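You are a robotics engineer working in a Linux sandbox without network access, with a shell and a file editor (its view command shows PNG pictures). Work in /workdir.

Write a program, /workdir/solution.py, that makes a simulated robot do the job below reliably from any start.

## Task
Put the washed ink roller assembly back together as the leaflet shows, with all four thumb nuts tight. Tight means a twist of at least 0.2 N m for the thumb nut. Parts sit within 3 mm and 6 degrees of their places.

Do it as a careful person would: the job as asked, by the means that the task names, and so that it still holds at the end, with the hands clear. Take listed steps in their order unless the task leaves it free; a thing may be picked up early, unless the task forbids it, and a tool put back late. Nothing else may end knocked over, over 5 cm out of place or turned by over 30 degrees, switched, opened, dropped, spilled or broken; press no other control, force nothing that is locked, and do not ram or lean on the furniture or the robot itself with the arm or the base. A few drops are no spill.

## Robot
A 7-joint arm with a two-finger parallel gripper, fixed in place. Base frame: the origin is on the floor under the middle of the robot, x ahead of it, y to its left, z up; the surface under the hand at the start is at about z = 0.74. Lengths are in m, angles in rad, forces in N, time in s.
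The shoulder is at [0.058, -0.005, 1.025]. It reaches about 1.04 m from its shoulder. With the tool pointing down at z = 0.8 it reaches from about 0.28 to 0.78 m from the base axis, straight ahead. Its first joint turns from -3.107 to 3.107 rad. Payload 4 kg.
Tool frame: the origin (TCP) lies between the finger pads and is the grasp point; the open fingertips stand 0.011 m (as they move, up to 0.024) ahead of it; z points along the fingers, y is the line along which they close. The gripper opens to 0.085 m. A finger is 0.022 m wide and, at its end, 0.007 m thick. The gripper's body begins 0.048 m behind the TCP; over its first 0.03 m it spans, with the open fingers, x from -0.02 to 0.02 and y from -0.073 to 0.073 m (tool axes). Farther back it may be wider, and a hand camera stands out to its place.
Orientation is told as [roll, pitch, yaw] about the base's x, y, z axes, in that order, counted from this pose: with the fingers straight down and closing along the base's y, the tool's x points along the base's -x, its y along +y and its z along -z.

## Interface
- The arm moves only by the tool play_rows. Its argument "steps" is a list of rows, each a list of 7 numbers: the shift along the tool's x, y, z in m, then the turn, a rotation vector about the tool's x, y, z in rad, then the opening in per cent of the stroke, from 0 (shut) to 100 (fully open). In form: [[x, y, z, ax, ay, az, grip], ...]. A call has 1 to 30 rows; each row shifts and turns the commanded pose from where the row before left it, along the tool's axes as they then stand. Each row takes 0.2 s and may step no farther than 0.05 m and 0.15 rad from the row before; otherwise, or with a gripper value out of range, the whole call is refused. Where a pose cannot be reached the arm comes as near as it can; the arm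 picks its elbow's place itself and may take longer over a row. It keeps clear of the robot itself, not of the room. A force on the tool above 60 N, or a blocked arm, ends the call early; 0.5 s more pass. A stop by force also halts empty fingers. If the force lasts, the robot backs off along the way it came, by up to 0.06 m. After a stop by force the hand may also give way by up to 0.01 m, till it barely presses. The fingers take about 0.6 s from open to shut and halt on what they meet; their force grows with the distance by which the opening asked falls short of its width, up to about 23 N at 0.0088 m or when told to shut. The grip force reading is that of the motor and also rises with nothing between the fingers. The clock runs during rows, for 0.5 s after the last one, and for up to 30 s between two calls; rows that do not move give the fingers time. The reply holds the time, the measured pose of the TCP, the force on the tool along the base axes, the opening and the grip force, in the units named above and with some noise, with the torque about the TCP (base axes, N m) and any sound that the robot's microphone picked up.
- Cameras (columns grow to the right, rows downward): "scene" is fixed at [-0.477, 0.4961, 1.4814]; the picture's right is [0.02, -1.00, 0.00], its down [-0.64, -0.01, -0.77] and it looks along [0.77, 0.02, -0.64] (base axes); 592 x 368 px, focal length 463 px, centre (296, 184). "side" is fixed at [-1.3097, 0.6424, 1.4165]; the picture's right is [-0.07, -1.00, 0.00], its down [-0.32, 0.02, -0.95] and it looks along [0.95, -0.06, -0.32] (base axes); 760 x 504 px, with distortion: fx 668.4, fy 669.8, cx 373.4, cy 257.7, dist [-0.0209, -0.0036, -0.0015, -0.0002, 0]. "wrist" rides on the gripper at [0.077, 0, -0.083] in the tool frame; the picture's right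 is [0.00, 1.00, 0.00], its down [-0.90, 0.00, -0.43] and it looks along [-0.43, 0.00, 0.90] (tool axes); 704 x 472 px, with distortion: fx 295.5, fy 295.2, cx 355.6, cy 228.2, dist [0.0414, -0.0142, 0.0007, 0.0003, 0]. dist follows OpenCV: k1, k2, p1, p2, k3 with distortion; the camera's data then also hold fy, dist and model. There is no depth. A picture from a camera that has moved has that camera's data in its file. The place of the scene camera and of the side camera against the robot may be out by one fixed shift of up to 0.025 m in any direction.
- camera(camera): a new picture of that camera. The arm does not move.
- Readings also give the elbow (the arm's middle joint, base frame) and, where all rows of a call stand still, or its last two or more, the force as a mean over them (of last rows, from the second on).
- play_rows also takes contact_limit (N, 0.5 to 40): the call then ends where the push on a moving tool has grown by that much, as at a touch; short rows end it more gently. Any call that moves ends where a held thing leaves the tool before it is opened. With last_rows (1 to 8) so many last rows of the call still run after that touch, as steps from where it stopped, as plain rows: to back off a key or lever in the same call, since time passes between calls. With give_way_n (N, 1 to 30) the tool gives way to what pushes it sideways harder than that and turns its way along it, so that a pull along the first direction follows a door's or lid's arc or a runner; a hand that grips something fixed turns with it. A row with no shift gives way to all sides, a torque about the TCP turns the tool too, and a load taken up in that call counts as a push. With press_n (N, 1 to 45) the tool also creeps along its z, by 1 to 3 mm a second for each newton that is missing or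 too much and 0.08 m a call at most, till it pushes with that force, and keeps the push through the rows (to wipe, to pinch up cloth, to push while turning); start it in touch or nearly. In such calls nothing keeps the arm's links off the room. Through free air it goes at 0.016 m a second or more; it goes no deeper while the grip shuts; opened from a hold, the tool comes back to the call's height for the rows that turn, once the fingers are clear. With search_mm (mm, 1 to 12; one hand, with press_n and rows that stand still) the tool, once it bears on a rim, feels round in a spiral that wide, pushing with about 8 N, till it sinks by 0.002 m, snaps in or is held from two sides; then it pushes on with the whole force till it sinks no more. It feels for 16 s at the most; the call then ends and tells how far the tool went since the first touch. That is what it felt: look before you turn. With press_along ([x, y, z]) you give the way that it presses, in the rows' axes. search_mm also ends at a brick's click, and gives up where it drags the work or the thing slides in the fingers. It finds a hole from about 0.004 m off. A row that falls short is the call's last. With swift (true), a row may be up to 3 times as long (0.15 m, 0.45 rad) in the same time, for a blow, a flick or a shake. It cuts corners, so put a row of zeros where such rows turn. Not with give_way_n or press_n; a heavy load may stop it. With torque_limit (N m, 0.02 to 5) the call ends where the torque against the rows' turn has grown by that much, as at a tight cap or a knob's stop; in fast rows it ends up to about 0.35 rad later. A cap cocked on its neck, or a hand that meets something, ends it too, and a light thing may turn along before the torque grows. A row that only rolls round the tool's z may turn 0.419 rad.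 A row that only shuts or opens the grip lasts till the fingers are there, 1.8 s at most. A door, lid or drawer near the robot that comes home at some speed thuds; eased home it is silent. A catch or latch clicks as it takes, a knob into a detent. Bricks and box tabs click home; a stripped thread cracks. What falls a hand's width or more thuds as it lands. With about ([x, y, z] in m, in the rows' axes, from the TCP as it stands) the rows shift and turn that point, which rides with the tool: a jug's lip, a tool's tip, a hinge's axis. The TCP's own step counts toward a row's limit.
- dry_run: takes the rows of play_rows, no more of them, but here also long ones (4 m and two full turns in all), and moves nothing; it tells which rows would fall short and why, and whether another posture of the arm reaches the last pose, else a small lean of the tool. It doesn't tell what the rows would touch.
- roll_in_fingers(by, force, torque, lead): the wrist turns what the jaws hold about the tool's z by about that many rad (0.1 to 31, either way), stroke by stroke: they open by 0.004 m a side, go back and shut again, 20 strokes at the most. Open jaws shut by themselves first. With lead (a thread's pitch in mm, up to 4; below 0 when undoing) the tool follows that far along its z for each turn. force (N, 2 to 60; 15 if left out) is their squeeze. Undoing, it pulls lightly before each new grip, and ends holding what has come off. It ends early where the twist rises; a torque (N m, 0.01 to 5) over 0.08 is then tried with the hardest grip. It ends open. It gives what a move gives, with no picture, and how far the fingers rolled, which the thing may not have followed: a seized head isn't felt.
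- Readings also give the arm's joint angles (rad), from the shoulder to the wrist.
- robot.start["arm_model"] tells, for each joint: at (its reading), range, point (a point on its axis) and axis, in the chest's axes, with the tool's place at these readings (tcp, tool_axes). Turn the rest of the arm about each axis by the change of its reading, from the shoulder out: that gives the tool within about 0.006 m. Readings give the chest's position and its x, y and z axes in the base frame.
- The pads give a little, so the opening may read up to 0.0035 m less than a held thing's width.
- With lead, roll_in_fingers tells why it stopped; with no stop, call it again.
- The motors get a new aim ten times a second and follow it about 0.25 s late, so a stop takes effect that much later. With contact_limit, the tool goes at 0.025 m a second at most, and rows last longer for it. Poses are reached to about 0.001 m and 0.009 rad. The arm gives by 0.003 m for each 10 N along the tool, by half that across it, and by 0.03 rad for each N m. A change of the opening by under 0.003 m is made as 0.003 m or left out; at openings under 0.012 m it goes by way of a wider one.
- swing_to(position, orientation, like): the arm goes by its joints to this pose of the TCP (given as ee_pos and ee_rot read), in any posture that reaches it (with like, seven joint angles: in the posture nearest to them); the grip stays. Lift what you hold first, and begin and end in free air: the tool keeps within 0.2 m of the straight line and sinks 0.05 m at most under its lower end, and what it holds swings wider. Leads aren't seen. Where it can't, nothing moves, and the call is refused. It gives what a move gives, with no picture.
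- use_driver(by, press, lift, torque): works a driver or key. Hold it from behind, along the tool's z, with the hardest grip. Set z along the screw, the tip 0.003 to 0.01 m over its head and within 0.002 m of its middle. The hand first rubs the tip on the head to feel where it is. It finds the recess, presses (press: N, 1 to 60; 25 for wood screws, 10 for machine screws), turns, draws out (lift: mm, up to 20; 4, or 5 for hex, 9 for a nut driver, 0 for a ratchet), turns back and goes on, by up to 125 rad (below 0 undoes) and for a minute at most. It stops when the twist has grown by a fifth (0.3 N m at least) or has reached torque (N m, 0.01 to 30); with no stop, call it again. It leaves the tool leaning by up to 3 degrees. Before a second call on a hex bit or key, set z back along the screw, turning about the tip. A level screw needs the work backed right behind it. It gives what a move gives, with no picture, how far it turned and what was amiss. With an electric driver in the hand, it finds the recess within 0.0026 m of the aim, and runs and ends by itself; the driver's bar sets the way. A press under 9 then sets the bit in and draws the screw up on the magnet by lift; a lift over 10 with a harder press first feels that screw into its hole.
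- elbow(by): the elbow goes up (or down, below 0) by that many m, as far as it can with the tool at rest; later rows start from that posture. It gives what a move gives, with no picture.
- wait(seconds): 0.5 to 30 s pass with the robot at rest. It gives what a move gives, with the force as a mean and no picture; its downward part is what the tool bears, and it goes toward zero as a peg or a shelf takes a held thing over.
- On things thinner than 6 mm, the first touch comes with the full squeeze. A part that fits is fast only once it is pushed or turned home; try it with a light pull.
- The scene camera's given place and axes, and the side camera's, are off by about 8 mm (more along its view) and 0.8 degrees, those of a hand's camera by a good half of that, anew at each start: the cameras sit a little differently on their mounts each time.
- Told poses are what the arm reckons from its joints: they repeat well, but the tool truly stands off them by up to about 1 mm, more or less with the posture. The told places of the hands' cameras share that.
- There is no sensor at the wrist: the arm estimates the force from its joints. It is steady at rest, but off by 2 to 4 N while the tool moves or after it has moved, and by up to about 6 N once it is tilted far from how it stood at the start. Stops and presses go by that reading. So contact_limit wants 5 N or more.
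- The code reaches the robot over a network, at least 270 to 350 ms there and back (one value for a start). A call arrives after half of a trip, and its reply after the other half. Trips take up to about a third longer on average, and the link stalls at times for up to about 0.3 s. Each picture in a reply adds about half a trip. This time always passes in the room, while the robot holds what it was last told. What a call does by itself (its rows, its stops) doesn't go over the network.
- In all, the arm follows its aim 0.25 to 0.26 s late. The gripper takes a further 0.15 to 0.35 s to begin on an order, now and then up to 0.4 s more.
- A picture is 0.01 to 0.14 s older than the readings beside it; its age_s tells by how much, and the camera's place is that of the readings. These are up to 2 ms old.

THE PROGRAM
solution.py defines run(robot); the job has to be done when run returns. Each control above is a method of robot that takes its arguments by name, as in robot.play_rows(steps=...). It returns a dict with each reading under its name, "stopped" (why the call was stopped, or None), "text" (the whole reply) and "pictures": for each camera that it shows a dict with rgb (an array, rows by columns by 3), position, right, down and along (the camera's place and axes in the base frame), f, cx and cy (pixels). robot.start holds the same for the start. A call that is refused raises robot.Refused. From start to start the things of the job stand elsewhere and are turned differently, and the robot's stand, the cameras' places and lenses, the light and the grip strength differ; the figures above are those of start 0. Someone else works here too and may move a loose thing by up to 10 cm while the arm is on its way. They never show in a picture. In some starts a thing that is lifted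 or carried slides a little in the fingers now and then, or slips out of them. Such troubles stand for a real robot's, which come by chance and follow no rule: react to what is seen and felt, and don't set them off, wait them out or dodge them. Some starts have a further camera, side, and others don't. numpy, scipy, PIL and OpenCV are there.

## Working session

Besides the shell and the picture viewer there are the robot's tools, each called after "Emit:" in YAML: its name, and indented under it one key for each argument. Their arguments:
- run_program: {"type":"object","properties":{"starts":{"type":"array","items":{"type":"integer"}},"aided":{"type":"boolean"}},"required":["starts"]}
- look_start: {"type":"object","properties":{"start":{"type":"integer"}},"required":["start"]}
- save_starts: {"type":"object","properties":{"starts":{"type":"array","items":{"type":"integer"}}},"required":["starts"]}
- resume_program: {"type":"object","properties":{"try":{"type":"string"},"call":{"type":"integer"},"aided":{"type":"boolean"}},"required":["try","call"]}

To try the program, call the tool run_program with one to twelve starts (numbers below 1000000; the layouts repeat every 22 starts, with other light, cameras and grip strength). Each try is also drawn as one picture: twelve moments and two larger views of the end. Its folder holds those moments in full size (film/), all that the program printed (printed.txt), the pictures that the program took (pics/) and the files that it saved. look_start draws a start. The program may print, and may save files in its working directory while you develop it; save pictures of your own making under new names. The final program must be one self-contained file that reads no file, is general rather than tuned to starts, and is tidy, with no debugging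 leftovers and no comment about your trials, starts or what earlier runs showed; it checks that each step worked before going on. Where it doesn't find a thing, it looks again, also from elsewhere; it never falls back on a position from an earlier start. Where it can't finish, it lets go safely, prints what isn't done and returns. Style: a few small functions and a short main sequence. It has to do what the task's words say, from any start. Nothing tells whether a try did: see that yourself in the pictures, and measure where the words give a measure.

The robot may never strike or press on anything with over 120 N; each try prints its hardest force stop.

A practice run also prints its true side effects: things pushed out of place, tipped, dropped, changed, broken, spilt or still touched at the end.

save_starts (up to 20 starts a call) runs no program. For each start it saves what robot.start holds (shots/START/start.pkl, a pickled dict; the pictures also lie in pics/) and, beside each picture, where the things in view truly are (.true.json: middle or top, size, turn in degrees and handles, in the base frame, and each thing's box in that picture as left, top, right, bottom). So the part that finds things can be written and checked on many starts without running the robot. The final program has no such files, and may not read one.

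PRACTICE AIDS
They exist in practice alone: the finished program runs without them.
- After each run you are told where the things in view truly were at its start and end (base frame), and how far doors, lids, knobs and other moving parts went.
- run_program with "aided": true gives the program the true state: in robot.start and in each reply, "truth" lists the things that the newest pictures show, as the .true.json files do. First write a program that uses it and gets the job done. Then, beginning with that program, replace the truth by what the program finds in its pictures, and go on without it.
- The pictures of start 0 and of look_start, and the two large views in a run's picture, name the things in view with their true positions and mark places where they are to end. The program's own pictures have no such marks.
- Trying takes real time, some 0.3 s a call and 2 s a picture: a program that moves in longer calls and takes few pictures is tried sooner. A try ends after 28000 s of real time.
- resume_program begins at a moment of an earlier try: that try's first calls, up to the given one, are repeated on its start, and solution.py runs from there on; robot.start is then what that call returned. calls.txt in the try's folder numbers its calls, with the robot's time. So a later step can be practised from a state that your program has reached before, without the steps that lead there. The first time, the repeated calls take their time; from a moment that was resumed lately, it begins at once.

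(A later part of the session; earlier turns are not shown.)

```bash
cd /workdir; cat src/d_motion.py src/e_bench.py
```

```text
# ---------------------------------------------------------------- moving

def polar(tool):
    """A tool pose as radius, azimuth, height, two parts of its lean, and the wrist's roll."""
    x, y, _ = tool[:3, 3] - SHOULDER
    azimuth = np.arctan2(y, x)
    turn = spin(2, -azimuth)[:3, :3] @ tool[:3, :3] @ FINGERS_DOWN
    lean = unit(np.cross(UP, turn[:, 2])) * angle_between(UP, turn[:, 2])
    level = pose(turn=-lean)[:3, :3] @ turn
    return np.array([np.hypot(x, y), azimuth, tool[2, 3], *lean[:2], np.arctan2(-level[1, 0], -level[0, 0])])


def from_polar(radius, azimuth, height, lean_x, lean_y, roll):
    return (pose(SHOULDER * (1, 1, 0), (0, 0, azimuth)) @ pose((radius, 0, height), (lean_x, lean_y, 0))
            @ spin(2, roll - np.pi) @ pose(turn=FINGERS_DOWN))


def lean_of(tool):
    return angle_between(tool[:3, 2], -UP)


def wrist_of(tool):
    return tool[:3, 3] - WRIST_TO_TCP * tool[:3, 2] - SHOULDER


def reachable(tool):
    """Whether the arm reaches a pose clear of its mast and its stops, with the elbow up and the wrist bent down."""
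    wrist = wrist_of(tool)
    span, radius = np.linalg.norm(wrist), np.hypot(*wrist[:2])
    if span > LONGEST_REACH or radius + 2 * min(wrist[0], 0) < 0.24:
        return False
    slope = np.arctan2(wrist[2], radius) - np.arccos((FOREARM ** 2 + span ** 2 - UPPER_ARM ** 2) / (2 * FOREARM * span))
    forearm, under = (np.r_[unit(wrist[:2]) * np.cos(angle), np.sin(angle)] for angle in (slope, slope - np.pi / 2))
    return (under @ tool[:3, 2] > 0.28 and angle_between(forearm, tool[:3, 2]) < 2.0
            and abs(polar(tool)[5]) < 2.75 - lean_of(tool))


def over_table(tool, opening):
    """How high the lowest part of the hand is over the plane z = 0."""
    return apply(tool, hand_shape(round(opening / MM), True).points)[:, 2].min()


def gap(shape, place, things):
    """The least distance from a shape to any of the things, up to 3 cm."""
    points, least = apply(place, shape.points), 0.03
    for thing in things:
        bulk = thing.kind.bulk
        near = points[np.linalg.norm(points - thing.pose[:3, 3], axis=1) < bulk.size + 0.03]
        if len(near):
            least = min(least, bulk.distance(apply(inv(thing.pose), near)).min(),
                        shape.distance(apply(inv(place) @ thing.pose, bulk.points)).min())
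    return least


def line(start, goal, step):
    """Poses on the straight way to a goal, at most a step apart."""
    shift, turn = goal[:3, 3] - start[:3, 3], rotvec(inv(start) @ goal)
    count = int(max(np.linalg.norm(shift) / step, np.linalg.norm(turn) / 0.1)) + 1
    return [pose(shift * share) @ start @ pose(turn=turn * share) for share in np.arange(1, count + 1) / count]


def arc(start, goal):
    """Poses on the way round the shoulder between two polar poses, drawn in where it is too far."""
    change = goal - start
    length = np.linalg.norm(change[:3] * (1, max(start[0], goal[0]), 1))
    turn = np.linalg.norm(change[3:5]) + abs(change[1] + change[5]) + 0.3 * abs(change[1])
    count = int(max(length / 0.035, turn / 0.125)) + 1
    poses = []
    for share in np.arange(1, count + 1) / count:
        point = start + change * share
        while np.linalg.norm(wrist_of(from_polar(*point))) > LONGEST_REACH + 3 * MM:
            point[0] -= 2 * MM
        poses.append(from_polar(*point))
    return poses


def routes(start, goal, lowest):
    """Ways up, across and down between two polar poses, the lowest and most direct first."""
    for height, radius in product(lowest + np.arange(0, 0.22, 0.03), (1.0, 0.58, 0.45)):
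        ends = [np.r_[end[:2], max(end[2], height), end[3:]] for end in (start, goal)]
        inner = [np.r_[min(end[0], radius), end[1:]] for end in ends]
        corners = [start, ends[0], *inner, ends[1], goal]
        legs = [arc(a, b) for a, b in zip(corners, corners[1:]) if not np.allclose(a, b)]
        yield [tool for leg in legs for tool in leg + leg[-1:]][:-1] or [from_polar(*goal)]


class Arm:
    """The robot's calls, with poses given in the base frame."""

    def __init__(self, robot):
        self.robot, self.reading = robot, robot.start
        self.aim = STROKE       # the opening that the next rows ask for

    @property
    def tool(self):
        turn = Rotation.from_euler('xyz', self.reading['ee_rot']).as_matrix()
        return pose(self.reading['ee_pos'], turn @ FINGERS_DOWN)

    @property
    def opening(self):
        return self.reading['opening']

    @property
    def stance(self):
        """The tool's polar pose, with the roll counted as the last joint counts it."""
        stance = polar(self.tool)
        stance[5] += 2 * np.pi * round((self.reading['joint angles'][6] - stance[5]) / (2 * np.pi))
        return stance

    def call(self, name, **arguments):
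        """Make a call that moves, and tell why it stopped if it did."""
        try:
            self.reading = getattr(self.robot, name)(**arguments)
        except self.robot.Refused as refusal:
            raise Trouble(f'{name} was refused: {refusal}') from None
        return self.reading['stopped']

    def play(self, poses, start=None, **options):
        """Go through the poses, and tell why the arm stopped short if it did.

        `start` is the pose last asked for, where a fixed thing in the fingers pulls the hand off it.
        """
        steps = [inv(a) @ b for a, b in zip([self.tool if start is None else start] + poses, poses)]
        grip = min(100 * self.aim / STROKE, 100)
        rows = [[float(value) for value in (*step[:3, 3], *rotvec(step), grip)] for step in steps]
        for first in range(0, len(rows), 30):
            stopped = self.call('play_rows', steps=rows[first:first + 30], **options)
            if stopped:
                return stopped
        return None

    def feel(self, *goals, gentle=8 * MM):
        """Go by straight ways until something is touched, slowly at the end; tell how far too high it ended."""
        last = ([self.tool] + list(goals))[-2]
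        slow = pose(unit(last[:3, 3] - goals[-1][:3, 3]) * min(gentle, apart(last, goals[-1]))) @ goals[-1]
        corners = [self.tool, *goals[:-1], slow]
        poses = [tool for a, b in zip(corners, corners[1:]) for tool in line(a, b, 0.03)]
        self.play(poses + line(slow, goals[-1], 2 * MM), contact_limit=7)
        return self.tool[2, 3] - goals[-1][2, 3]

    def press(self, poses, force, **options):
        """Press straight down with a force, and keep it up through the poses."""
        self.play([self.tool] * 3 + poses, press_n=force, press_along=(-UP @ self.tool[:3, :3]).tolist(), **options)

    def go(self, goal, step=0.015):
        return self.play(line(self.tool, goal, step))

    def jaws(self, opening):
        self.aim = opening
        self.play([self.tool])

    def straighten(self):
        """Take up the posture with the elbow up and the wrist's roll near its middle, if there is a way to it."""
        azimuth = np.clip(self.stance[1], -1.3, 1.3)
        tool = from_polar(0.45, azimuth, 1.1, 0, 0, 1.57)
        angles = Rotation.from_matrix(tool[:3, :3] @ FINGERS_DOWN).as_euler('xyz')
        with suppress(Trouble):
            self.call('swing_to', position=tool[:3, 3].tolist(), orientation=angles.tolist(),
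                      like=[float(azimuth), 0.3, 0, 1.4, 0, 1.4, 1.57])


# ---------------------------------------------------------------- knowing where things are

FREE = [4 * MM] * 3 + [0.2] * 3     # the slack of a thing that need not lie level
NARROW, WIDE = (4, 3, 2, 1.5), (10, 6, 4, 3, 2, 1.5)        # how many pixels a fit looks to each side, round by round


def best(pairs):
    return max(pairs, key=lambda pair: pair[0], default=(0.0, None))


def refit(kind, place, views, others, reaches=(6, 4, 3, 2, 1.5), slack=None):
    """The match and pose of a thing near this pose; with no slack given, it keeps its height and tilt."""
    if slack is None:
        slack = np.r_[~upright_axis(place) * 3 * MM, upright_axis(place) * 0.1]
    place = fit(kind.shape, place, views, slack, others, reaches)
    return match(kind, place, views, others), place


def beyond(sides, place):
    """How far a pose lies outside a convex outline on the table."""
    return max((sides @ np.r_[place[:2, 3], 1]).max(), 0)


class Bench:
    """What is known of the things on the table, and the looks and moves that go by it."""

    def __init__(self, robot):
        self.arm = Arm(robot)
        self.things = []
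        self.level = TABLE_Z
        self.mount = Mount(robot.start['pictures']['wrist'], self.arm.tool)
        self.table = None       # the sides of the part of the table that is known
        self.ground = np.zeros((1, 3))      # the same with the robot, between which there are no walls
        self.barred = []        # tool poses that could not be reached
        self.held = None        # the thing in the fingers
        self.hold = None        # its pose in the tool frame
        self.lost = None        # a thing that has to be found again
        scene = robot.start['pictures']['scene']
        along = np.array(scene['along'])
        spot = scene['position'] + along * (TABLE_Z - scene['position'][2]) / along[2] - SHOULDER
        self.azimuth = np.arctan2(spot[1], spot[0])     # where the scene camera looks

    @property
    def frame(self):
        return next(thing for thing in self.things if thing.kind is FRAME)

    @property
    def middle(self):
        return from_polar(0.56, self.azimuth, self.level, 0, 0, 0)[:3, 3]

    def loose(self, *kinds):
        return [thing for thing in self.things if thing.kind in kinds and thing.seat is None]

    def missing(self, kind):
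        return kind.count - sum(thing.kind is kind for thing in self.things)

    def in_seat(self, kind, seat):
        return next((thing for thing in self.things
                     if thing.kind is kind and thing.seat is not None and apart(thing.seat, seat) < 0.01), None)

    def besides(self, *left_out):
        return [thing for thing in self.things if thing not in left_out]

    def is_barred(self, tool):
        return any(apart(tool, bar) < 0.08 and np.linalg.norm(rotvec(inv(bar) @ tool)) < 0.15 for bar in self.barred)

    def room(self, tool, opening, *left_out, hold=None):
        """The least distance from the hand, and from what it holds, to the things and the table."""
        things = self.besides(self.held, *left_out)
        least = min(gap(hand_shape(round(opening / MM), True), tool, things),
                    over_table(tool, opening) - self.level + 4 * MM)
        return least if hold is None else min(least, gap(self.held.kind.bulk, tool @ hold, things))

    def is_free(self, kind, place, margin, *left_out):
        """Whether a thing at this pose would keep a margin to all others, a roller's rack aside."""
        others = self.besides(*left_out, *(self.loose(RACK) if kind in ROLLERS else ()))
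        middle = apply(place, kind.bulk.middle[None])
        return gap(kind.bulk, place, others) > margin and all(
            other.kind.bulk.distance(apply(inv(other.pose), middle))[0] > 0 for other in others)

    def clear_height(self, tool):
        """The TCP's height at which the hand, turned like this, and what it holds pass over the frame."""
        points = hand_shape(round(self.arm.aim / MM)).points
        if self.held is not None:
            points = np.r_[points, apply(self.hold, self.held.kind.bulk.points)]
        return self.level + CLEAR - (points @ tool[2, :3]).min()

    def rise(self):
        tool = self.arm.tool
        if tool[2, 3] < self.clear_height(tool):
            self.arm.go(raised(tool, self.clear_height(tool) - tool[2, 3]))
            self.check_hold()

    def move(self, goal):
        """Take the tool straight up, then on a way that is clear of everything to a pose."""
        arm, start = self.arm, self.arm.tool
        opening = max(arm.opening, arm.aim)
        margin = min(0.012, 0.7 * max(min(self.room(end, opening, hold=self.hold) for end in (start, goal)), 0) - MM)
        for poses in routes(arm.stance, polar(goal), self.clear_height(goal)):
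            aside = (tool for tool in poses if not np.allclose(tool[:2], start[:2], atol=1e-4))
            if all(self.room(tool, opening, hold=self.hold) > margin for tool in aside):
                stopped = arm.play(poses)
                self.check_hold()
                if apart(arm.tool, goal) > 0.015:
                    self.barred.append(goal)
                    done = np.argmin([np.abs(tool - arm.tool).sum() for tool in poses])
                    arm.go(([start] * 4 + poses)[done])
                    arm.call('elbow', by=0.3)
                    raise Trouble(f'the arm stopped on its way: {stopped}')
                return
        raise Trouble('no clear way for the hand')

    def check_hold(self):
        """Keep the held thing's pose up to date, and notice when it has left the fingers."""
        if self.held is None:
            return
        self.held.pose = self.arm.tool @ self.hold
        if 'left the' in (self.arm.reading['stopped'] or '') or self.arm.opening < THIN:
            lost, self.held, self.hold = self.held, None, None
            self.lose(lost, 'slipped out of the fingers')

    def forget(self, thing):
        """Have a thing looked for again; a roller may have gone with its rack and the other rollers."""
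        self.things = self.besides(thing, *(self.loose(RACK, *ROLLERS) if thing.kind in ROLLERS else ()))
        self.lost = thing

    def lose(self, thing, how):
        self.forget(thing)
        raise Trouble(f'the {thing.kind.name} {how}')

    def view(self):
        """A new view. The pads hide none of a flat-sided thing that they hold, but some of a nut's knurl."""
        picture = self.arm.robot.camera(camera='wrist')['pictures']['wrist']
        self.mount.note(picture, self.arm.tool)
        wider = 0 if self.held is None else -2 * MM if self.held.kind is NUT else 4 * MM
        return View(picture, self.mount, self.arm.opening + wider)

    def look_at(self, point, distance, rolls):
        """Views of a point with the wrist rolled each of these ways, as far as there is room."""
        azimuth = np.arctan2(point[1], point[0] - SHOULDER[0])
        for roll in rolls:
            turns = [from_polar(0, azimuth, 0, 0, -lean * DEG, roll) for lean in (0, 10, 20, 30, 40)]
            tools = (pose(point - apply(turn, CAMERA_PLACE + (distance + more) * CAMERA_AXIS)) @ turn
                     for turn, more in product(turns, (0, 0.03, 0.06)))
            tool = next((tool for tool in tools if reachable(tool) and self.room(tool, STROKE) > 0.02), None)
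            if tool is not None:
                self.move(tool)
                yield self.view()

    def scan(self, radius, roll):
        """Views along an arc over the table."""
        views = []
        self.arm.aim = STROKE
        for offset in (-52, -32, -12, 8, 28, 48)[::1 if self.arm.stance[1] < self.azimuth else -1]:
            self.move(from_polar(radius, self.azimuth + offset * DEG, 1.04, 0, 0, roll))
            views.append(self.view())
        return views

    def notches(self, kind):
        """The places that the rack has for a thing of this kind."""
        return [rack.pose @ seat_at(0, y, NOTCH_Z) for rack in self.loose(RACK) for y in NOTCHES_Y if kind in ROLLERS]

    def finds(self, kind, views, middle, half, lies, rungs=1):
        """The matches and poses of what may be things that lie in one of these ways in a square of the table."""
        middle, count = np.r_[middle[:2], self.level], 20 if len(lies) == 1 else 40
        guesses = sweep(kind, lies, views, middle, half, self.things, count, rungs) + self.notches(kind)
        reaches = WIDE[:-1] if kind.cell > 3 else NARROW
        return [refit(kind, guess, views, self.things, reaches, FREE if rungs > 1 else None) for guess in guesses]

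    def likely(self, kind, finds, least):
        """The poses among these finds at which a missing thing could lie, the best first."""
        for score, place in sorted(finds, key=lambda pair: -pair[0]):
            if (self.missing(kind) and score > least and beyond(self.ground, place) < 0.15
                    and self.is_free(kind, place, -6 * MM)):
                yield place

    def find(self, kind, views, middle, half, least=LIKELY):
        """Add the missing things of a kind that lie as usual in a square of the table."""
        if self.missing(kind):
            for place in self.likely(kind, self.finds(kind, views, middle, half, [usual_lie(kind)]), least):
                self.things.append(Thing(kind, place))

    def see(self, thing, view):
        """Measure a loose thing anew where it is thought to lie, by its edges alone: glare can hide its colour."""
        score, place = best(refit(replace(thing.kind, colour='any'), thing.pose, [view], self.besides(thing), reaches)
                            for reaches in (NARROW, WIDE))
        if score < SURE:
            self.lose(thing, 'is not where it was')
        thing.pose = place

    def see_held(self, view):
        """Measure how far the held thing has sunk between the pads, or else has slid and turned there."""
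        kind, place, across = self.held.kind, view.tool @ self.hold, np.abs(self.hold[1, :3]) > 0.7
        sinking = np.r_[(3 * upright_axis(place) + across) * MM, 0, 0, 0]
        sliding = np.r_[np.where(across, 1, 3) * MM, 0.1 * across]
        sunk = best(refit(kind, raised(place, -depth * MM), [view], (), slack=sinking) for depth in (0, 4, 8))
        slides = product((0, -4 * MM, 4 * MM), (0, 4 * MM), (0, -0.15, 0.15))
        slid = best(refit(kind, view.tool @ pose((x, 0, z), (0, turn, 0)) @ self.hold, [view], (), slack=sliding)
                    for x, z, turn in slides)
        self.held.pose = (slid if slid[0] > sunk[0] + 0.15 else sunk)[1]
        self.hold = inv(view.tool) @ self.held.pose

    def sits(self, thing, views):
        """Whether views show a thing down in its seat rather than above it or not at all."""
        scores = [refit(thing.kind, raised(thing.pose, height * MM), views, self.besides(thing), (2, 1.5))[0]
                  for height in (0, 5, 10, 20)]
        return scores[0] > LIKELY and np.argmax(scores) == 0

    def with_frame_at(self, place):
        """The things other than the frame, as they would be with the frame at this pose."""
        return [thing if thing.seat is None else Thing(thing.kind, place @ thing.seat)
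                for thing in self.besides(self.frame)]

    def place_frame(self, place):
        self.frame.pose = place
        for thing in self.things:
            if thing.seat is not None:
                thing.pose = place @ thing.seat

    def see_frame(self, view):
        """Measure the frame anew, and tell whether it still stands where it stood."""
        score, place = refit(FRAME, self.frame.pose, [view], self.with_frame_at(self.frame.pose))
        if score > LIKELY:
            self.place_frame(place)
        return score > LIKELY

    def find_frame(self):
        """Look for the frame from three sides, and give those views."""
        last = self.frame.pose
        self.rise()
        views = list(self.look_at(last[:3, 3], 0.34, (1.5, 0, -1.5)))
        guesses = [last, *sweep(FRAME, [pose()], views, last[:3, 3], 0.14, [], 4)]
        guesses = [guess @ spin(2, np.pi * (guess[:3, 0] @ last[:3, 0] < 0)) for guess in guesses]
        score, place = best(refit(FRAME, guess, views, self.with_frame_at(guess), WIDE) for guess in guesses)
        if score < LIKELY:
            raise Trouble('the frame was not found again')
        self.place_frame(place)
        return views

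    def calibrate(self, views):
        """Find how the camera sits on the hand from views of the frame."""
        slack = [5 * MM, 5 * MM, 0, 0, 0, 0.05]
        self.frame.pose = fit(FRAME.shape, self.frame.pose, views, slack, self.besides(self.frame),
                              (12, 8, 5, 3, 2, 1.5), mount_slack=[4 * MM, 4 * MM, 8 * MM] + [0.012] * 3)

    def touch_plate(self):
        """Measure the table's height by touching the frame's plate; tell whether the frame was there."""
        tip = tip_ahead(0.02) + PLATE_TOP * MM
        tools = [from_polar(*polar(self.frame.pose)[:2], self.level + tip, 0, 0, roll) for roll in (1.6, 0.8, 0, -0.8)]
        tool = max(tools, key=lambda tool: round(self.room(raised(tool, 0.02), 0.02), 2))
        self.arm.aim = 0.02
        self.move(raised(tool, 0.04))
        self.arm.feel(raised(tool, -0.012), gentle=0.02)
        level = self.arm.tool[2, 3] - tip
        self.rise()
        self.arm.aim = STROKE
        there = abs(level - self.level) < 0.01 and self.see_frame(self.view())
        if there:
            self.level = self.frame.pose[2, 3] = level
        return there


SCANS = ((0.56, 1.57), (0.62, -1.57), (0.5, 0.0))       # radius and wrist roll of each look over the table
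ALL_ROUND = (2.2, 0.75, -0.75, -2.2)                    # wrist rolls that show a thing from all sides


def find_leaflet(bench, views):
    """Find the leaflet, which stands behind the frame; in bright light little of its print shows."""
    middle = bench.frame.pose[:3, 3]
    bench.things = [bench.frame]
    bench.find(LEAFLET, views, middle + 0.15 * unit(middle * (1, 1, 0)), 0.2, FAINT)


def find_frame_first(bench):
    """Look over the table until the frame and the leaflet, the two tall things, are found."""
    for radius, roll in SCANS:
        views = bench.scan(radius, roll)
        bench.things = [Thing(FRAME, *sweep(FRAME, [pose()], views, bench.middle, 0.35, [], 1))]
        bench.calibrate(views)
        find_leaflet(bench, views)
        if match(FRAME, bench.frame.pose, views) > SURE and bench.loose(LEAFLET) and bench.touch_plate():
            return views
        bench.mount.error = pose()
    raise Trouble('the frame and the leaflet were not found')


def survey(bench):
    """Find all the things, the table's height and how the camera sits."""
    bench.arm.straighten()
    views = find_frame_first(bench)
    for view in bench.look_at(bench.frame.pose[:3, 3] + 0.03 * UP, 0.27, (2.3, 1.2, 0, -1.2, -2.3)):
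        views.append(view)
        bench.calibrate(views)
    find_leaflet(bench, views)
    for kind in KINDS:
        bench.find(kind, views, bench.frame.pose[:3, 3], 0.68)
    corners = np.vstack([apply(thing.pose, thing.kind.shape.points)[:, :2] for thing in bench.things])
    bench.table, bench.ground = ConvexHull(corners).equations, ConvexHull([*corners, SHOULDER[:2]]).equations


def how_it_lies(kind, place, views, others, level):
    """The match and pose of a thing that may lie any way near this pose; it is tried all ways if it matches poorly."""
    spot = np.r_[apply(place, kind.bulk.middle)[:2], level]
    guesses = [place, *sweep(kind, kind.leanings, views, spot, 0.02, others, 30, RUNGS)]
    found = [refit(kind, guess, views, others, slack=FREE) for guess in guesses]
    for x, y in ((0, 0), *CORNERS):
        if 0 < best(found)[0] < PLAIN:
            found += [refit(kind, pose(spot) @ seat_at(4 * x, 4 * y, 0, yaw * DEG) @ lie, views, others, WIDE, FREE)
                      for lie, yaw in product(kind.lies, range(0, 360, 30))]
    score, place = best(found)
    place = right_way_round(kind, place, views, others)
    square = refit(kind, squared(place), views, others, slack=np.r_[FREE[:3], 0.1 * upright_axis(place)])
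    return score, square[1] if square[0] > score - 0.04 else place


def look_closer(bench, kind, place):
    """Find from close views all round how a thing lies; tell whether it is there after all."""
    middle, others = apply(place, kind.bulk.middle), bench.things
    bench.things = [*others, Thing(kind, place)]
    try:
        views = list(bench.look_at(middle, 0.16 + 0.6 * kind.shape.size, ALL_ROUND))
    finally:
        bench.things = others
    score, place = how_it_lies(kind, place, views, others, bench.level)
    there = score > SURE and bench.is_free(kind, place, -5 * MM)
    if there:
        bench.things.append(Thing(kind, place))
    return there


def confirm(bench, kind, finds, least=FAINT):
    """Look closer at the best few of these finds; tell whether one of them is a thing of this kind."""
    tried = []
    for place in bench.likely(kind, finds, least):
        if len(tried) < 3 and all(apart(place, other) > 0.03 for other in tried):
            if look_closer(bench, kind, place):
                return True
            tried.append(place)
    return False


def find_near(bench, kind, place):
    """Look round a place: on the table first, then on and against other things."""
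    spot = np.r_[place[:2, 3], bench.level]
    views = list(bench.look_at(spot, 0.28, ALL_ROUND))
    for racked in (RACK, *ROLLERS) if kind in ROLLERS else ():
        bench.find(racked, views, spot, 0.25, SURE)
    finds = bench.finds(kind, views, spot, 0.16, kind.lies)
    if bench.missing(kind) and not confirm(bench, kind, finds, PLAIN):
        for lies in (kind.lies[:1], kind.lies, kind.leanings):
            finds += bench.finds(kind, views, spot, 0.12, lies, RUNGS)
        confirm(bench, kind, finds)


def look_for(bench, kind):
    """Look for a thing that has gone from its place, and if none of a kind is at hand, look everywhere."""
    if bench.lost is not None:
        bench.rise()
        lost, bench.lost, bench.arm.aim = bench.lost, None, STROKE
        find_near(bench, lost.kind, lost.pose)
    for radius, roll in SCANS[::-1]:
        if not bench.loose(kind):
            views, lies = bench.scan(radius, roll), [usual_lie(kind), *kind.lies]
            confirm(bench, kind, bench.finds(kind, views, bench.frame.pose[:3, 3], 0.68, lies))
    if not bench.loose(kind):
        find_near(bench, kind, bench.frame.pose)
    if not bench.loose(kind):
        raise Trouble(f'no {kind.name} was found')
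```

```bash
cd /workdir; cat src/f_plan.py src/g_job.py
```

```text
# ---------------------------------------------------------------- choosing grips and places

def twins(kind, place):
    """Turns, other than end for end, that leave a thing at this pose as it was."""
    if round_from_above(kind, place):
        return [spin(2, angle * DEG) for angle in range(0, 180, 30)]
    return [spin(0, angle * DEG) for angle in ((0, -12, 12, -24, 24) if kind in ROLLERS else (0,))]


def holds(kind, place, depth, offset=0):
    """Ways to hold a thing that lies like this with the fingertips so many mm deep, as its pose in the tool frame.

    The lower corner of a leaning pad goes near the thing's middle, or `offset` mm from there. On a toppled thing
    the pad also stays short of the far side, on which the thing may come to stand.
    """
    place = squared(place)
    points, middle = apply(place, kind.bulk.points), apply(place, kind.bulk.middle)
    lowest = max(points[:, 2].max() - depth * MM, points[:, 2].min() + 2 * MM)
    axes = [axis for axis in place[:3, int(kind is NUT):3].T if abs(axis[2]) < 0.5 and np.ptp(points @ axis) < 0.07]
    for pitch, axis, side in product(PITCHES, axes, SIDES):
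        ahead, width, way = np.cross(UP, axis * side), np.ptp(points @ axis), 1 if pitch > 0 else -1
        turn = pose(turn=np.c_[ahead, axis * side, -UP]) @ spin(1, pitch * DEG)
        shift = PAD * min(0, abs(pitch) / 45 - 1)
        if tilt_of(place) > 1 and abs(pitch) > 40:
            shift = min(shift, np.ptp(points @ ahead) / 2 - 2 * MM - 2 * PAD * np.cos(pitch * DEG))
        corner = np.r_[middle[:2], lowest] + ahead * (way * shift + offset * MM)
        hold = inv(pose(corner) @ turn @ pose((way * PAD, 0, -tip_ahead(width)))) @ place
        if hand_shape(round((width + PLAY) / MM), True).distance(apply(hold, kind.bulk.points)).min() > 2 * MM:
            yield hold


class Grip(NamedTuple):
    tool: np.ndarray
    hold: np.ndarray
    opening: float


def skewed(thing, angle):
    middle = pose(apply(thing.pose, thing.kind.bulk.middle))
    return middle @ spin(2, angle) @ inv(middle) @ thing.pose


def within_reach(bench, tool):
    """Whether the hand can come to a pose along its fingers and leave it upward, with the wrist clear of walls."""
    wrist = backed(tool, HOVER + WRIST_TO_TCP)
    return (beyond(bench.ground, wrist) < beyond(bench.ground, tool) + 0.09 and not bench.is_barred(tool)
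            and all(map(reachable, (tool, backed(tool, HOVER), raised(tool, 0.03)))))


def can_turn(thing, grip):
    """Whether both corners of the fingertips meet a thing below its top, so that they turn it and do not ride up."""
    corners = np.array([(side * PAD, 0, tip_ahead(grip.opening - PLAY)) for side in SIDES])
    return apply(grip.tool, corners)[:, 2].max() < apply(thing.pose, thing.kind.bulk.points)[:, 2].max() - 2 * MM


def grips(bench, thing, askew, depth, offset=0):
    """The grips that can take a thing: the upright and roomy ones first, then those that turn it as they shut."""
    kind, turns, options, tight = thing.kind, twins(thing.kind, thing.pose), [], []
    skews = (0,) if round_from_above(kind, thing.pose) else np.arange(-askew, askew + 0.1, 0.25)
    margin = 2 * MM if bench.is_free(kind, thing.pose, 2 * MM, thing) else -5 * MM
    skews = [skew for skew in skews
             if all(bench.is_free(kind, skewed(thing, skew * share), margin, thing) for share in (1, 0.5) if skew)]
    for hold, twin, skew in product(holds(kind, thing.pose, depth, offset), turns, skews):
        tool = skewed(thing, skew) @ twin @ inv(hold)
        options.append((lean_of(tool) + 2 * abs(skew) + 0.01 * abs(polar(tool)[5]), tool, hold, skew))
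    for _, tool, hold, skew in sorted(options, key=lambda option: option[0]):
        grip = Grip(tool, hold, opening_for(kind, inv(tool) @ thing.pose))
        if grip.opening > STROKE or not within_reach(bench, tool) or abs(skew) > 0.3 and not can_turn(thing, grip):
            continue
        room = min(bench.room(backed(tool, back), grip.opening, thing) for back in (0, 0.02, 0.04, HOVER))
        if room > 5 * MM:
            yield grip
        elif room > 1.5 * MM:
            tight.append((room, grip))
    yield from (grip for _, grip in sorted(tight, key=lambda option: -option[0]))


def seating(bench, thing, seat, hold):
    """The thing's pose in the frame at which it is best let go from this hold, or None."""
    kind, found = thing.kind, []
    if abs(hold[1, kind.across]) < 0.9 or angle_between(hold[:3, 2], -UP) > kind.pitch * DEG:
        return None
    for end, twin in product((0, np.pi), twins(kind, seat)):
        for height in np.arange(kind.drop + 1) * MM:
            place = raised(seat, height) @ spin(2, end) @ twin
            tool = bench.frame.pose @ place @ inv(hold)
            if not (reachable(tool) and reachable(raised(tool, CLEAR - place[2, 3] - kind.bulk.points[:, 2].min()))):
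                break
            if bench.room(tool, width_of(kind, hold) + PLAY, thing) > MM:
                found.append((lean_of(tool) + 20 * height + 0.01 * abs(polar(tool)[5]), place))
                break
    return min(found, key=lambda entry: entry[0])[1] if found else None


def lies_from(kind, hold):
    """The ways in which a thing that is held like this can be stood on the table, the most upright first."""
    return [lie for lie in kind.lies if over_table(lie @ inv(hold), width_of(kind, hold) + PLAY) > MM]


def regrips(bench, thing):
    """Grips for a thing and lies to put it down in: the most upright lies first, and makeshift grips last."""
    kind, tilt = thing.kind, tilt_of(squared(thing.pose))
    for depth, offset in ((DEEP if tilt > 1 else kind.depth, 0), *kind.makeshift):
        options = {}
        for grip in grips(bench, thing, max(kind.askew, 0.75), depth, offset):
            options.setdefault(grip.hold.tobytes(), (grip, lies_from(kind, grip.hold)))
        for lie in kind.lies:
            if tilt_of(lie) < max(tilt + 0.1, 1):
                yield from [(grip, lie) for grip, lies in options.values() if any(lie is other for other in lies)][:4]


def righting_holds(kind, lie):
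    """The holds by which a thing that lies like this can be stood more upright."""
    return [hold for hold in holds(kind, lie, DEEP)
            if any(tilt_of(other) < tilt_of(lie) - 0.5 for other in lies_from(kind, hold))]


def can_serve(bench, thing, place, hold):
    """Whether the hand has the reach and the room to put a thing at a place, or to take it there, with this hold."""
    tool, opening = place @ inv(hold), width_of(thing.kind, hold) + PLAY
    return within_reach(bench, tool) and all(
        bench.room(backed(tool, back), opening, thing) > 3 * MM for back in (0, HOVER))


def free_spots(bench, thing):
    """Spots on the table within easy reach, the roomiest first."""
    spots = [from_polar(radius, bench.azimuth + offset * DEG, bench.level, 0, 0, 0)[:3, 3]
             for radius, offset in product(np.arange(0.42, 0.69, 0.04), range(-66, 54, 4))]
    reach = np.linalg.norm(thing.kind.bulk.points[:, :2], axis=1).max()
    spots = np.array([spot for spot in spots if (bench.table @ np.r_[spot[:2], 1]).max() < 0.01 - 0.7 * reach])
    free = np.min([other.kind.bulk.distance(apply(inv(other.pose), spots + 5 * MM * UP))
                   for other in bench.besides(thing)], axis=0)
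    merit = np.minimum(free - reach, 0.06) - 0.03 * np.linalg.norm(spots - thing.pose[:3, 3], axis=1)
    return spots[np.argsort(-merit)[:64]]


def free_place(bench, thing, hold, lie):
    """A pose in which a thing can be set down from this hold and taken again, a roller in its rack; or None."""
    kind, onward = thing.kind, righting_holds(thing.kind, lie) if tilt_of(lie) > 1 else [hold]
    places = [[pose(spot, (0, 0, yaw * DEG)) @ lie for yaw in range(0, 360, 30)] for spot in free_spots(bench, thing)]
    for turned in [[notch, notch @ spin(2, np.pi)] for notch in bench.notches(kind)] + places:
        for place in sorted(turned, key=lambda place: abs(polar(place @ inv(hold))[5])):
            if (can_serve(bench, thing, place, hold) and bench.is_free(kind, place, 0.012, thing)
                    and any(can_serve(bench, thing, place, other) for other in onward)):
                return place
    return None


def ways_out(bench, thing):
    """The best few level directions in which a thing can slide to more room and easier reach, and stay on the table."""
    kind, found = thing.kind, []
    for way in (spin(2, angle * DEG)[:3, 0] for angle in range(0, 360, 15)):
        *path, end = (pose(step * way) @ thing.pose for step in np.linspace(0.01, DRAG, 6))
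        if beyond(bench.table, end) <= max(beyond(bench.table, thing.pose), 0.02) and all(
                bench.is_free(kind, place, -3 * MM, thing) for place in (*path, end)):
            found.append((0.1 * abs(polar(end)[0] - 0.56) - gap(kind.bulk, end, bench.besides(thing)), way))
    return [way for _, way in sorted(found, key=lambda pair: pair[0])[:6]]


def drags(bench, thing):
    """Tool poses at which the shut fingertips rest on the rim of a thing's top, and the ways to draw it from there."""
    points, middle = apply(thing.pose, thing.kind.bulk.points), apply(thing.pose, thing.kind.bulk.middle)
    top = points[points[:, 2] > points[:, 2].max() - 1.5 * MM]
    for pitch, way, yaw in product(PITCHES, ways_out(bench, thing), range(0, 360, 30)):
        rim = top[((top - middle) @ way - np.abs((top - middle) @ np.cross(UP, way))).argmax()]
        tool = (pose(rim - 5 * MM * way, (0, 0, yaw * DEG)) @ pose(turn=FINGERS_DOWN) @ spin(1, pitch * DEG)
                @ pose((np.sign(pitch) * PAD, 0, -tip_ahead(0))))
        path = [pose(step * way) @ tool for step in (0, DRAG / 2, DRAG)]
        if all(within_reach(bench, step) for step in path) and all(
                bench.room(backed(step, back), 0, thing) > 2 * MM for step, back in product(path, (0, 0.03, HOVER))):
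            yield tool, way


def stroke_round(bench, nut):
    """Tool poses that turn a nut on its stud clockwise: as upright a hand as gives a full stroke."""
    strokes = [[]]
    for hold in holds(NUT, nut.pose, NUT.depth):
        if lean_of(inv(hold)) < NUT.pitch * DEG and max(map(len, strokes)) < 20:
            tools = [nut.pose @ spin(2, -0.12 * step) @ inv(hold) for step in range(72)]
            runs = groupby(tools, lambda tool: reachable(tool) and reachable(raised(tool, 0.03))
                           and bench.room(tool, width_of(NUT, hold) + PLAY, nut) > 2 * MM)
            strokes += [list(run) for free, run in runs if free]
    longest = max(strokes, key=len)
    if len(longest) < 8:
        raise Trouble('there is no room to turn the nut')
    return longest[max(len(longest) - 20, 0) // 2:][:20]


# ---------------------------------------------------------------- the job

def pick(bench, thing, grip):
    """Look at a thing from close by, grip it and lift it."""
    arm, kind, before = bench.arm, thing.kind, thing.pose
    arm.aim = grip.opening
    bench.move(backed(grip.tool, HOVER))
    bench.see(thing, bench.view())
    if apart(before, thing.pose) > 6 * MM:
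        raise Trouble(f'the {kind.name} has moved')
    tool = thing.pose @ inv(before) @ grip.tool
    if arm.feel(backed(tool, HOVER - 0.015), tool) < 2 * MM:
        arm.jaws(0)
        if THIN < arm.opening < grip.opening - 3 * MM:
            bench.held, bench.hold = thing, grip.hold.copy()
            bench.hold[[0, 2], 3] += (inv(arm.tool) @ tool)[[0, 2], 3]
            arm.go(raised(arm.tool, 0.03), 0.01)
            return bench.check_hold()
        arm.jaws(grip.opening)
    arm.go(backed(tool, HOVER))
    bench.barred.append(tool)
    bench.lose(thing, 'could not be gripped')


def let_go(bench):
    bench.arm.jaws(bench.arm.opening + PLAY)
    bench.held = bench.hold = None


def set_down(bench, place=None):
    """Stand the held thing at a place, or at any free one, and have it looked at anew."""
    arm, thing = bench.arm, bench.held
    for lie in lies_from(thing.kind, bench.hold):
        place = free_place(bench, thing, bench.hold, lie) if place is None else place
    if place is None:
        raise Trouble(f'there is no free place for the {thing.kind.name}')
    bench.move(raised(place, 0.03) @ inv(bench.hold))
    bench.see_held(bench.view())
    tool = place @ inv(bench.hold)
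    arm.feel(raised(tool, 0.015), raised(tool, -2 * MM))
    bench.check_hold()
    let_go(bench)
    arm.go(backed(arm.tool, HOVER))
    bench.forget(thing)


def fetch(bench, things):
    """Move one of these things to where it is easier to take, and stand it more upright; tell whether one could be."""
    for thing in things:
        for grip, lie in regrips(bench, thing):
            place = free_place(bench, thing, grip.hold, lie)
            if place is not None:
                pick(bench, thing, grip)
                set_down(bench, place)
                return True
    return False


def drag(bench, things):
    """Draw one of these things clear of the others with the shut fingertips; tell whether one could be."""
    arm = bench.arm
    for thing in things:
        for tool, way in drags(bench, thing):
            arm.jaws(0)
            bench.move(backed(tool, HOVER))
            arm.feel(backed(tool, 0.012), raised(tool, -6 * MM), gentle=0.016)
            arm.press(line(arm.tool, pose(DRAG * way) @ arm.tool, 4 * MM), 6)
            arm.go(backed(arm.tool, HOVER))
            bench.barred.append(tool)
            bench.forget(thing)
            return True
    return False


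def take(bench, kind, seat):
    """Get a thing of this kind into the fingers, held so that it can go into the seat."""
    for _ in range(8):
        look_for(bench, kind)
        things = sorted(bench.loose(kind), key=lambda thing: apart(thing.pose, bench.frame.pose))
        toppled = [thing for thing in things if tilt_of(thing.pose) > 0.1]
        upright = [thing for thing in things if thing not in toppled]
        if fetch(bench, toppled) or drag(bench, toppled):
            continue
        for thing in upright:
            for grip in grips(bench, thing, kind.askew, kind.depth):
                if seating(bench, thing, seat, grip.hold) is not None:
                    return pick(bench, thing, grip)
        if not (fetch(bench, upright) or drag(bench, upright)):
            bench.barred.clear()
            bench.lose(things[0], 'cannot be reached')
    raise Trouble(f'no {kind.name} can be held as its seat needs')


def aim_at(bench, seat):
    """Where in the frame the held thing is to be let go, and the tool's pose for that."""
    kind, place = bench.held.kind, seating(bench, bench.held, seat, bench.hold)
    if place is None or abs(bench.arm.opening - width_of(kind, bench.hold) + MM) > 3.5 * MM:
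        raise Trouble(f'the {kind.name} cannot go into its seat as it is held')
    return place, bench.frame.pose @ place @ inv(bench.hold)


def line_up(bench, seat):
    """Carry the held thing over its seat and measure it and the frame; tell whether it may go down from here."""
    _, tool = aim_at(bench, seat)
    bench.move(raised(tool, bench.clear_height(tool) - tool[2, 3]))
    view = bench.view()
    bench.see_held(view)
    return bench.see_frame(view) and np.abs(polar(aim_at(bench, seat)[1]) - polar(tool)).max() < 0.3


def lower(bench, seat, search):
    """Feel the held thing down into its seat, searching so many mm round, and let it go; tell whether it went in."""
    arm, thing, kind = bench.arm, bench.held, bench.held.kind
    place, tool = aim_at(bench, seat)
    past = 4 * MM if np.isclose(place[2, 3], seat[2, 3]) else 0
    over, end = raised(tool, seat[2, 3] - place[2, 3] + (kind.entry + 6) * MM), raised(tool, -past)
    short = arm.feel(raised(tool, arm.tool[2, 3] - tool[2, 3]), over, end, gentle=apart(over, end) - 3 * MM) - past
    bench.check_hold()
    if not bench.see_frame(bench.view()):
        return False
    if short > 2 * MM or kind.entry < 6:
        arm.press([], 10, search_mm=search)
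        bench.check_hold()
    if arm.tool[2, 3] - tool[2, 3] > max(2.5, kind.entry / 6) * MM:
        return False
    let_go(bench)
    thing.seat = pose(seat[:3, 3], place[:3, :3])
    bench.place_frame(bench.frame.pose)
    return True


def insert(bench, seat):
    """Put the held thing into its seat; where that fails, look at the frame from all sides and try again."""
    for search in (3, 4, 6):
        if line_up(bench, seat) and lower(bench, seat, search):
            return
        bench.find_frame()
    raise Trouble(f'the {bench.held.kind.name} did not go in')


def check(bench, thing):
    """Make sure by pictures that a thing sits in its seat."""
    bench.arm.go(raised(bench.arm.tool, 0.05))
    view = bench.view()
    if not (bench.see_frame(view) and bench.sits(thing, [view])) and not bench.sits(thing, bench.find_frame()):
        bench.lose(thing, 'does not sit in its seat')


def turn_nut(arm, tools, stepwise):
    """Grip a nut, turn it and open; give the twist and the opening as read after each step, or at the end."""
    opening, readings = arm.aim, []
    arm.jaws(0)
    if arm.opening < 0.02:
        arm.jaws(opening)
        raise Trouble('the nut is not on its stud')
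    for start, *part in zip(tools, tools[1:]) if stepwise else [tools]:
        arm.play(part, start)
        readings.append((arm.reading['moment'][2], arm.opening))
    arm.jaws(opening)
    return np.array(readings).T


def tighten(bench, nut):
    """Run a nut down its stud, stroke by stroke, until the pads ride over its knurl with twist enough."""
    arm, tools, idle = bench.arm, stroke_round(bench, nut), []
    turns = np.cumsum([0] + [np.linalg.norm(rotvec(inv(a) @ b)) for a, b in zip(tools, tools[1:])]) / (2 * np.pi)
    arm.aim = 0.026 + PLAY
    bench.move(raised(tools[0], 0.03))
    if arm.feel(tools[0]) > 2 * MM:
        raise Trouble('the fingers did not get round the nut')
    travel, top = nut.seat[2, 3] - BAR_TOP * MM, nut.seat
    for done in np.arange(0, travel / MM / THREAD_LEAD + 5, turns[-1]):
        sunk = np.minimum((done + turns) * THREAD_LEAD * MM, travel)
        idle.append(arm.reading['moment'][2])
        twists, openings = turn_nut(arm, [raised(tool, -depth) for tool, depth in zip(tools, sunk)], sunk[0] == travel)
        nut.seat = raised(top, -sunk[-1])
        if np.ptp(openings) > 0.9 * MM and np.sort(twists)[-4:].mean() - np.median(idle) > 1.25 * TIGHT:
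            return bench.place_frame(bench.frame.pose)
        back = [raised(tool, -sunk[-1]) for tool in tools[::-1]]
        arm.play(back[1:], back[0])
        if apart(arm.tool, back[-1]) > 2 * MM:
            arm.go(back[-1])
    raise Trouble('the nut did not come tight')


def fit_part(bench, kind, seat):
    """Do one step of the leaflet; after any trouble, go on from what is seen then."""
    for _ in range(10):
        try:
            if bench.held is not None:
                set_down(bench)
            if bench.in_seat(kind, seat) is None:
                take(bench, kind, seat)
                insert(bench, seat)
            thing = bench.in_seat(kind, seat)
            check(bench, thing)
            if kind is NUT:
                tighten(bench, thing)
                check(bench, thing)
            return
        except Trouble as trouble:
            print(f'{trouble}; trying again')
    raise Trouble(f'the {kind.name} could not be fitted')


def leave(bench):
    """Put down what is held and take the hand away."""
    arm = bench.arm
    with suppress(Trouble):
        if bench.held is not None:
            set_down(bench)
    with suppress(Trouble):
        if bench.held is not None:
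            arm.feel(raised(arm.tool, bench.level - arm.tool[2, 3]))
            let_go(bench)
        bench.move(from_polar(0.45, arm.stance[1], 1.05, 0, 0, 1.57))


def run(robot):
    bench, steps = Bench(robot), list(STEPS)
    try:
        survey(bench)
        while steps:
            fit_part(bench, *steps[0])
            steps.pop(0)
    except Trouble as trouble:
        print(f'Stopped, as {trouble}. Not fitted: {", ".join(kind.name for kind, _ in steps)}.')
    leave(bench)
```

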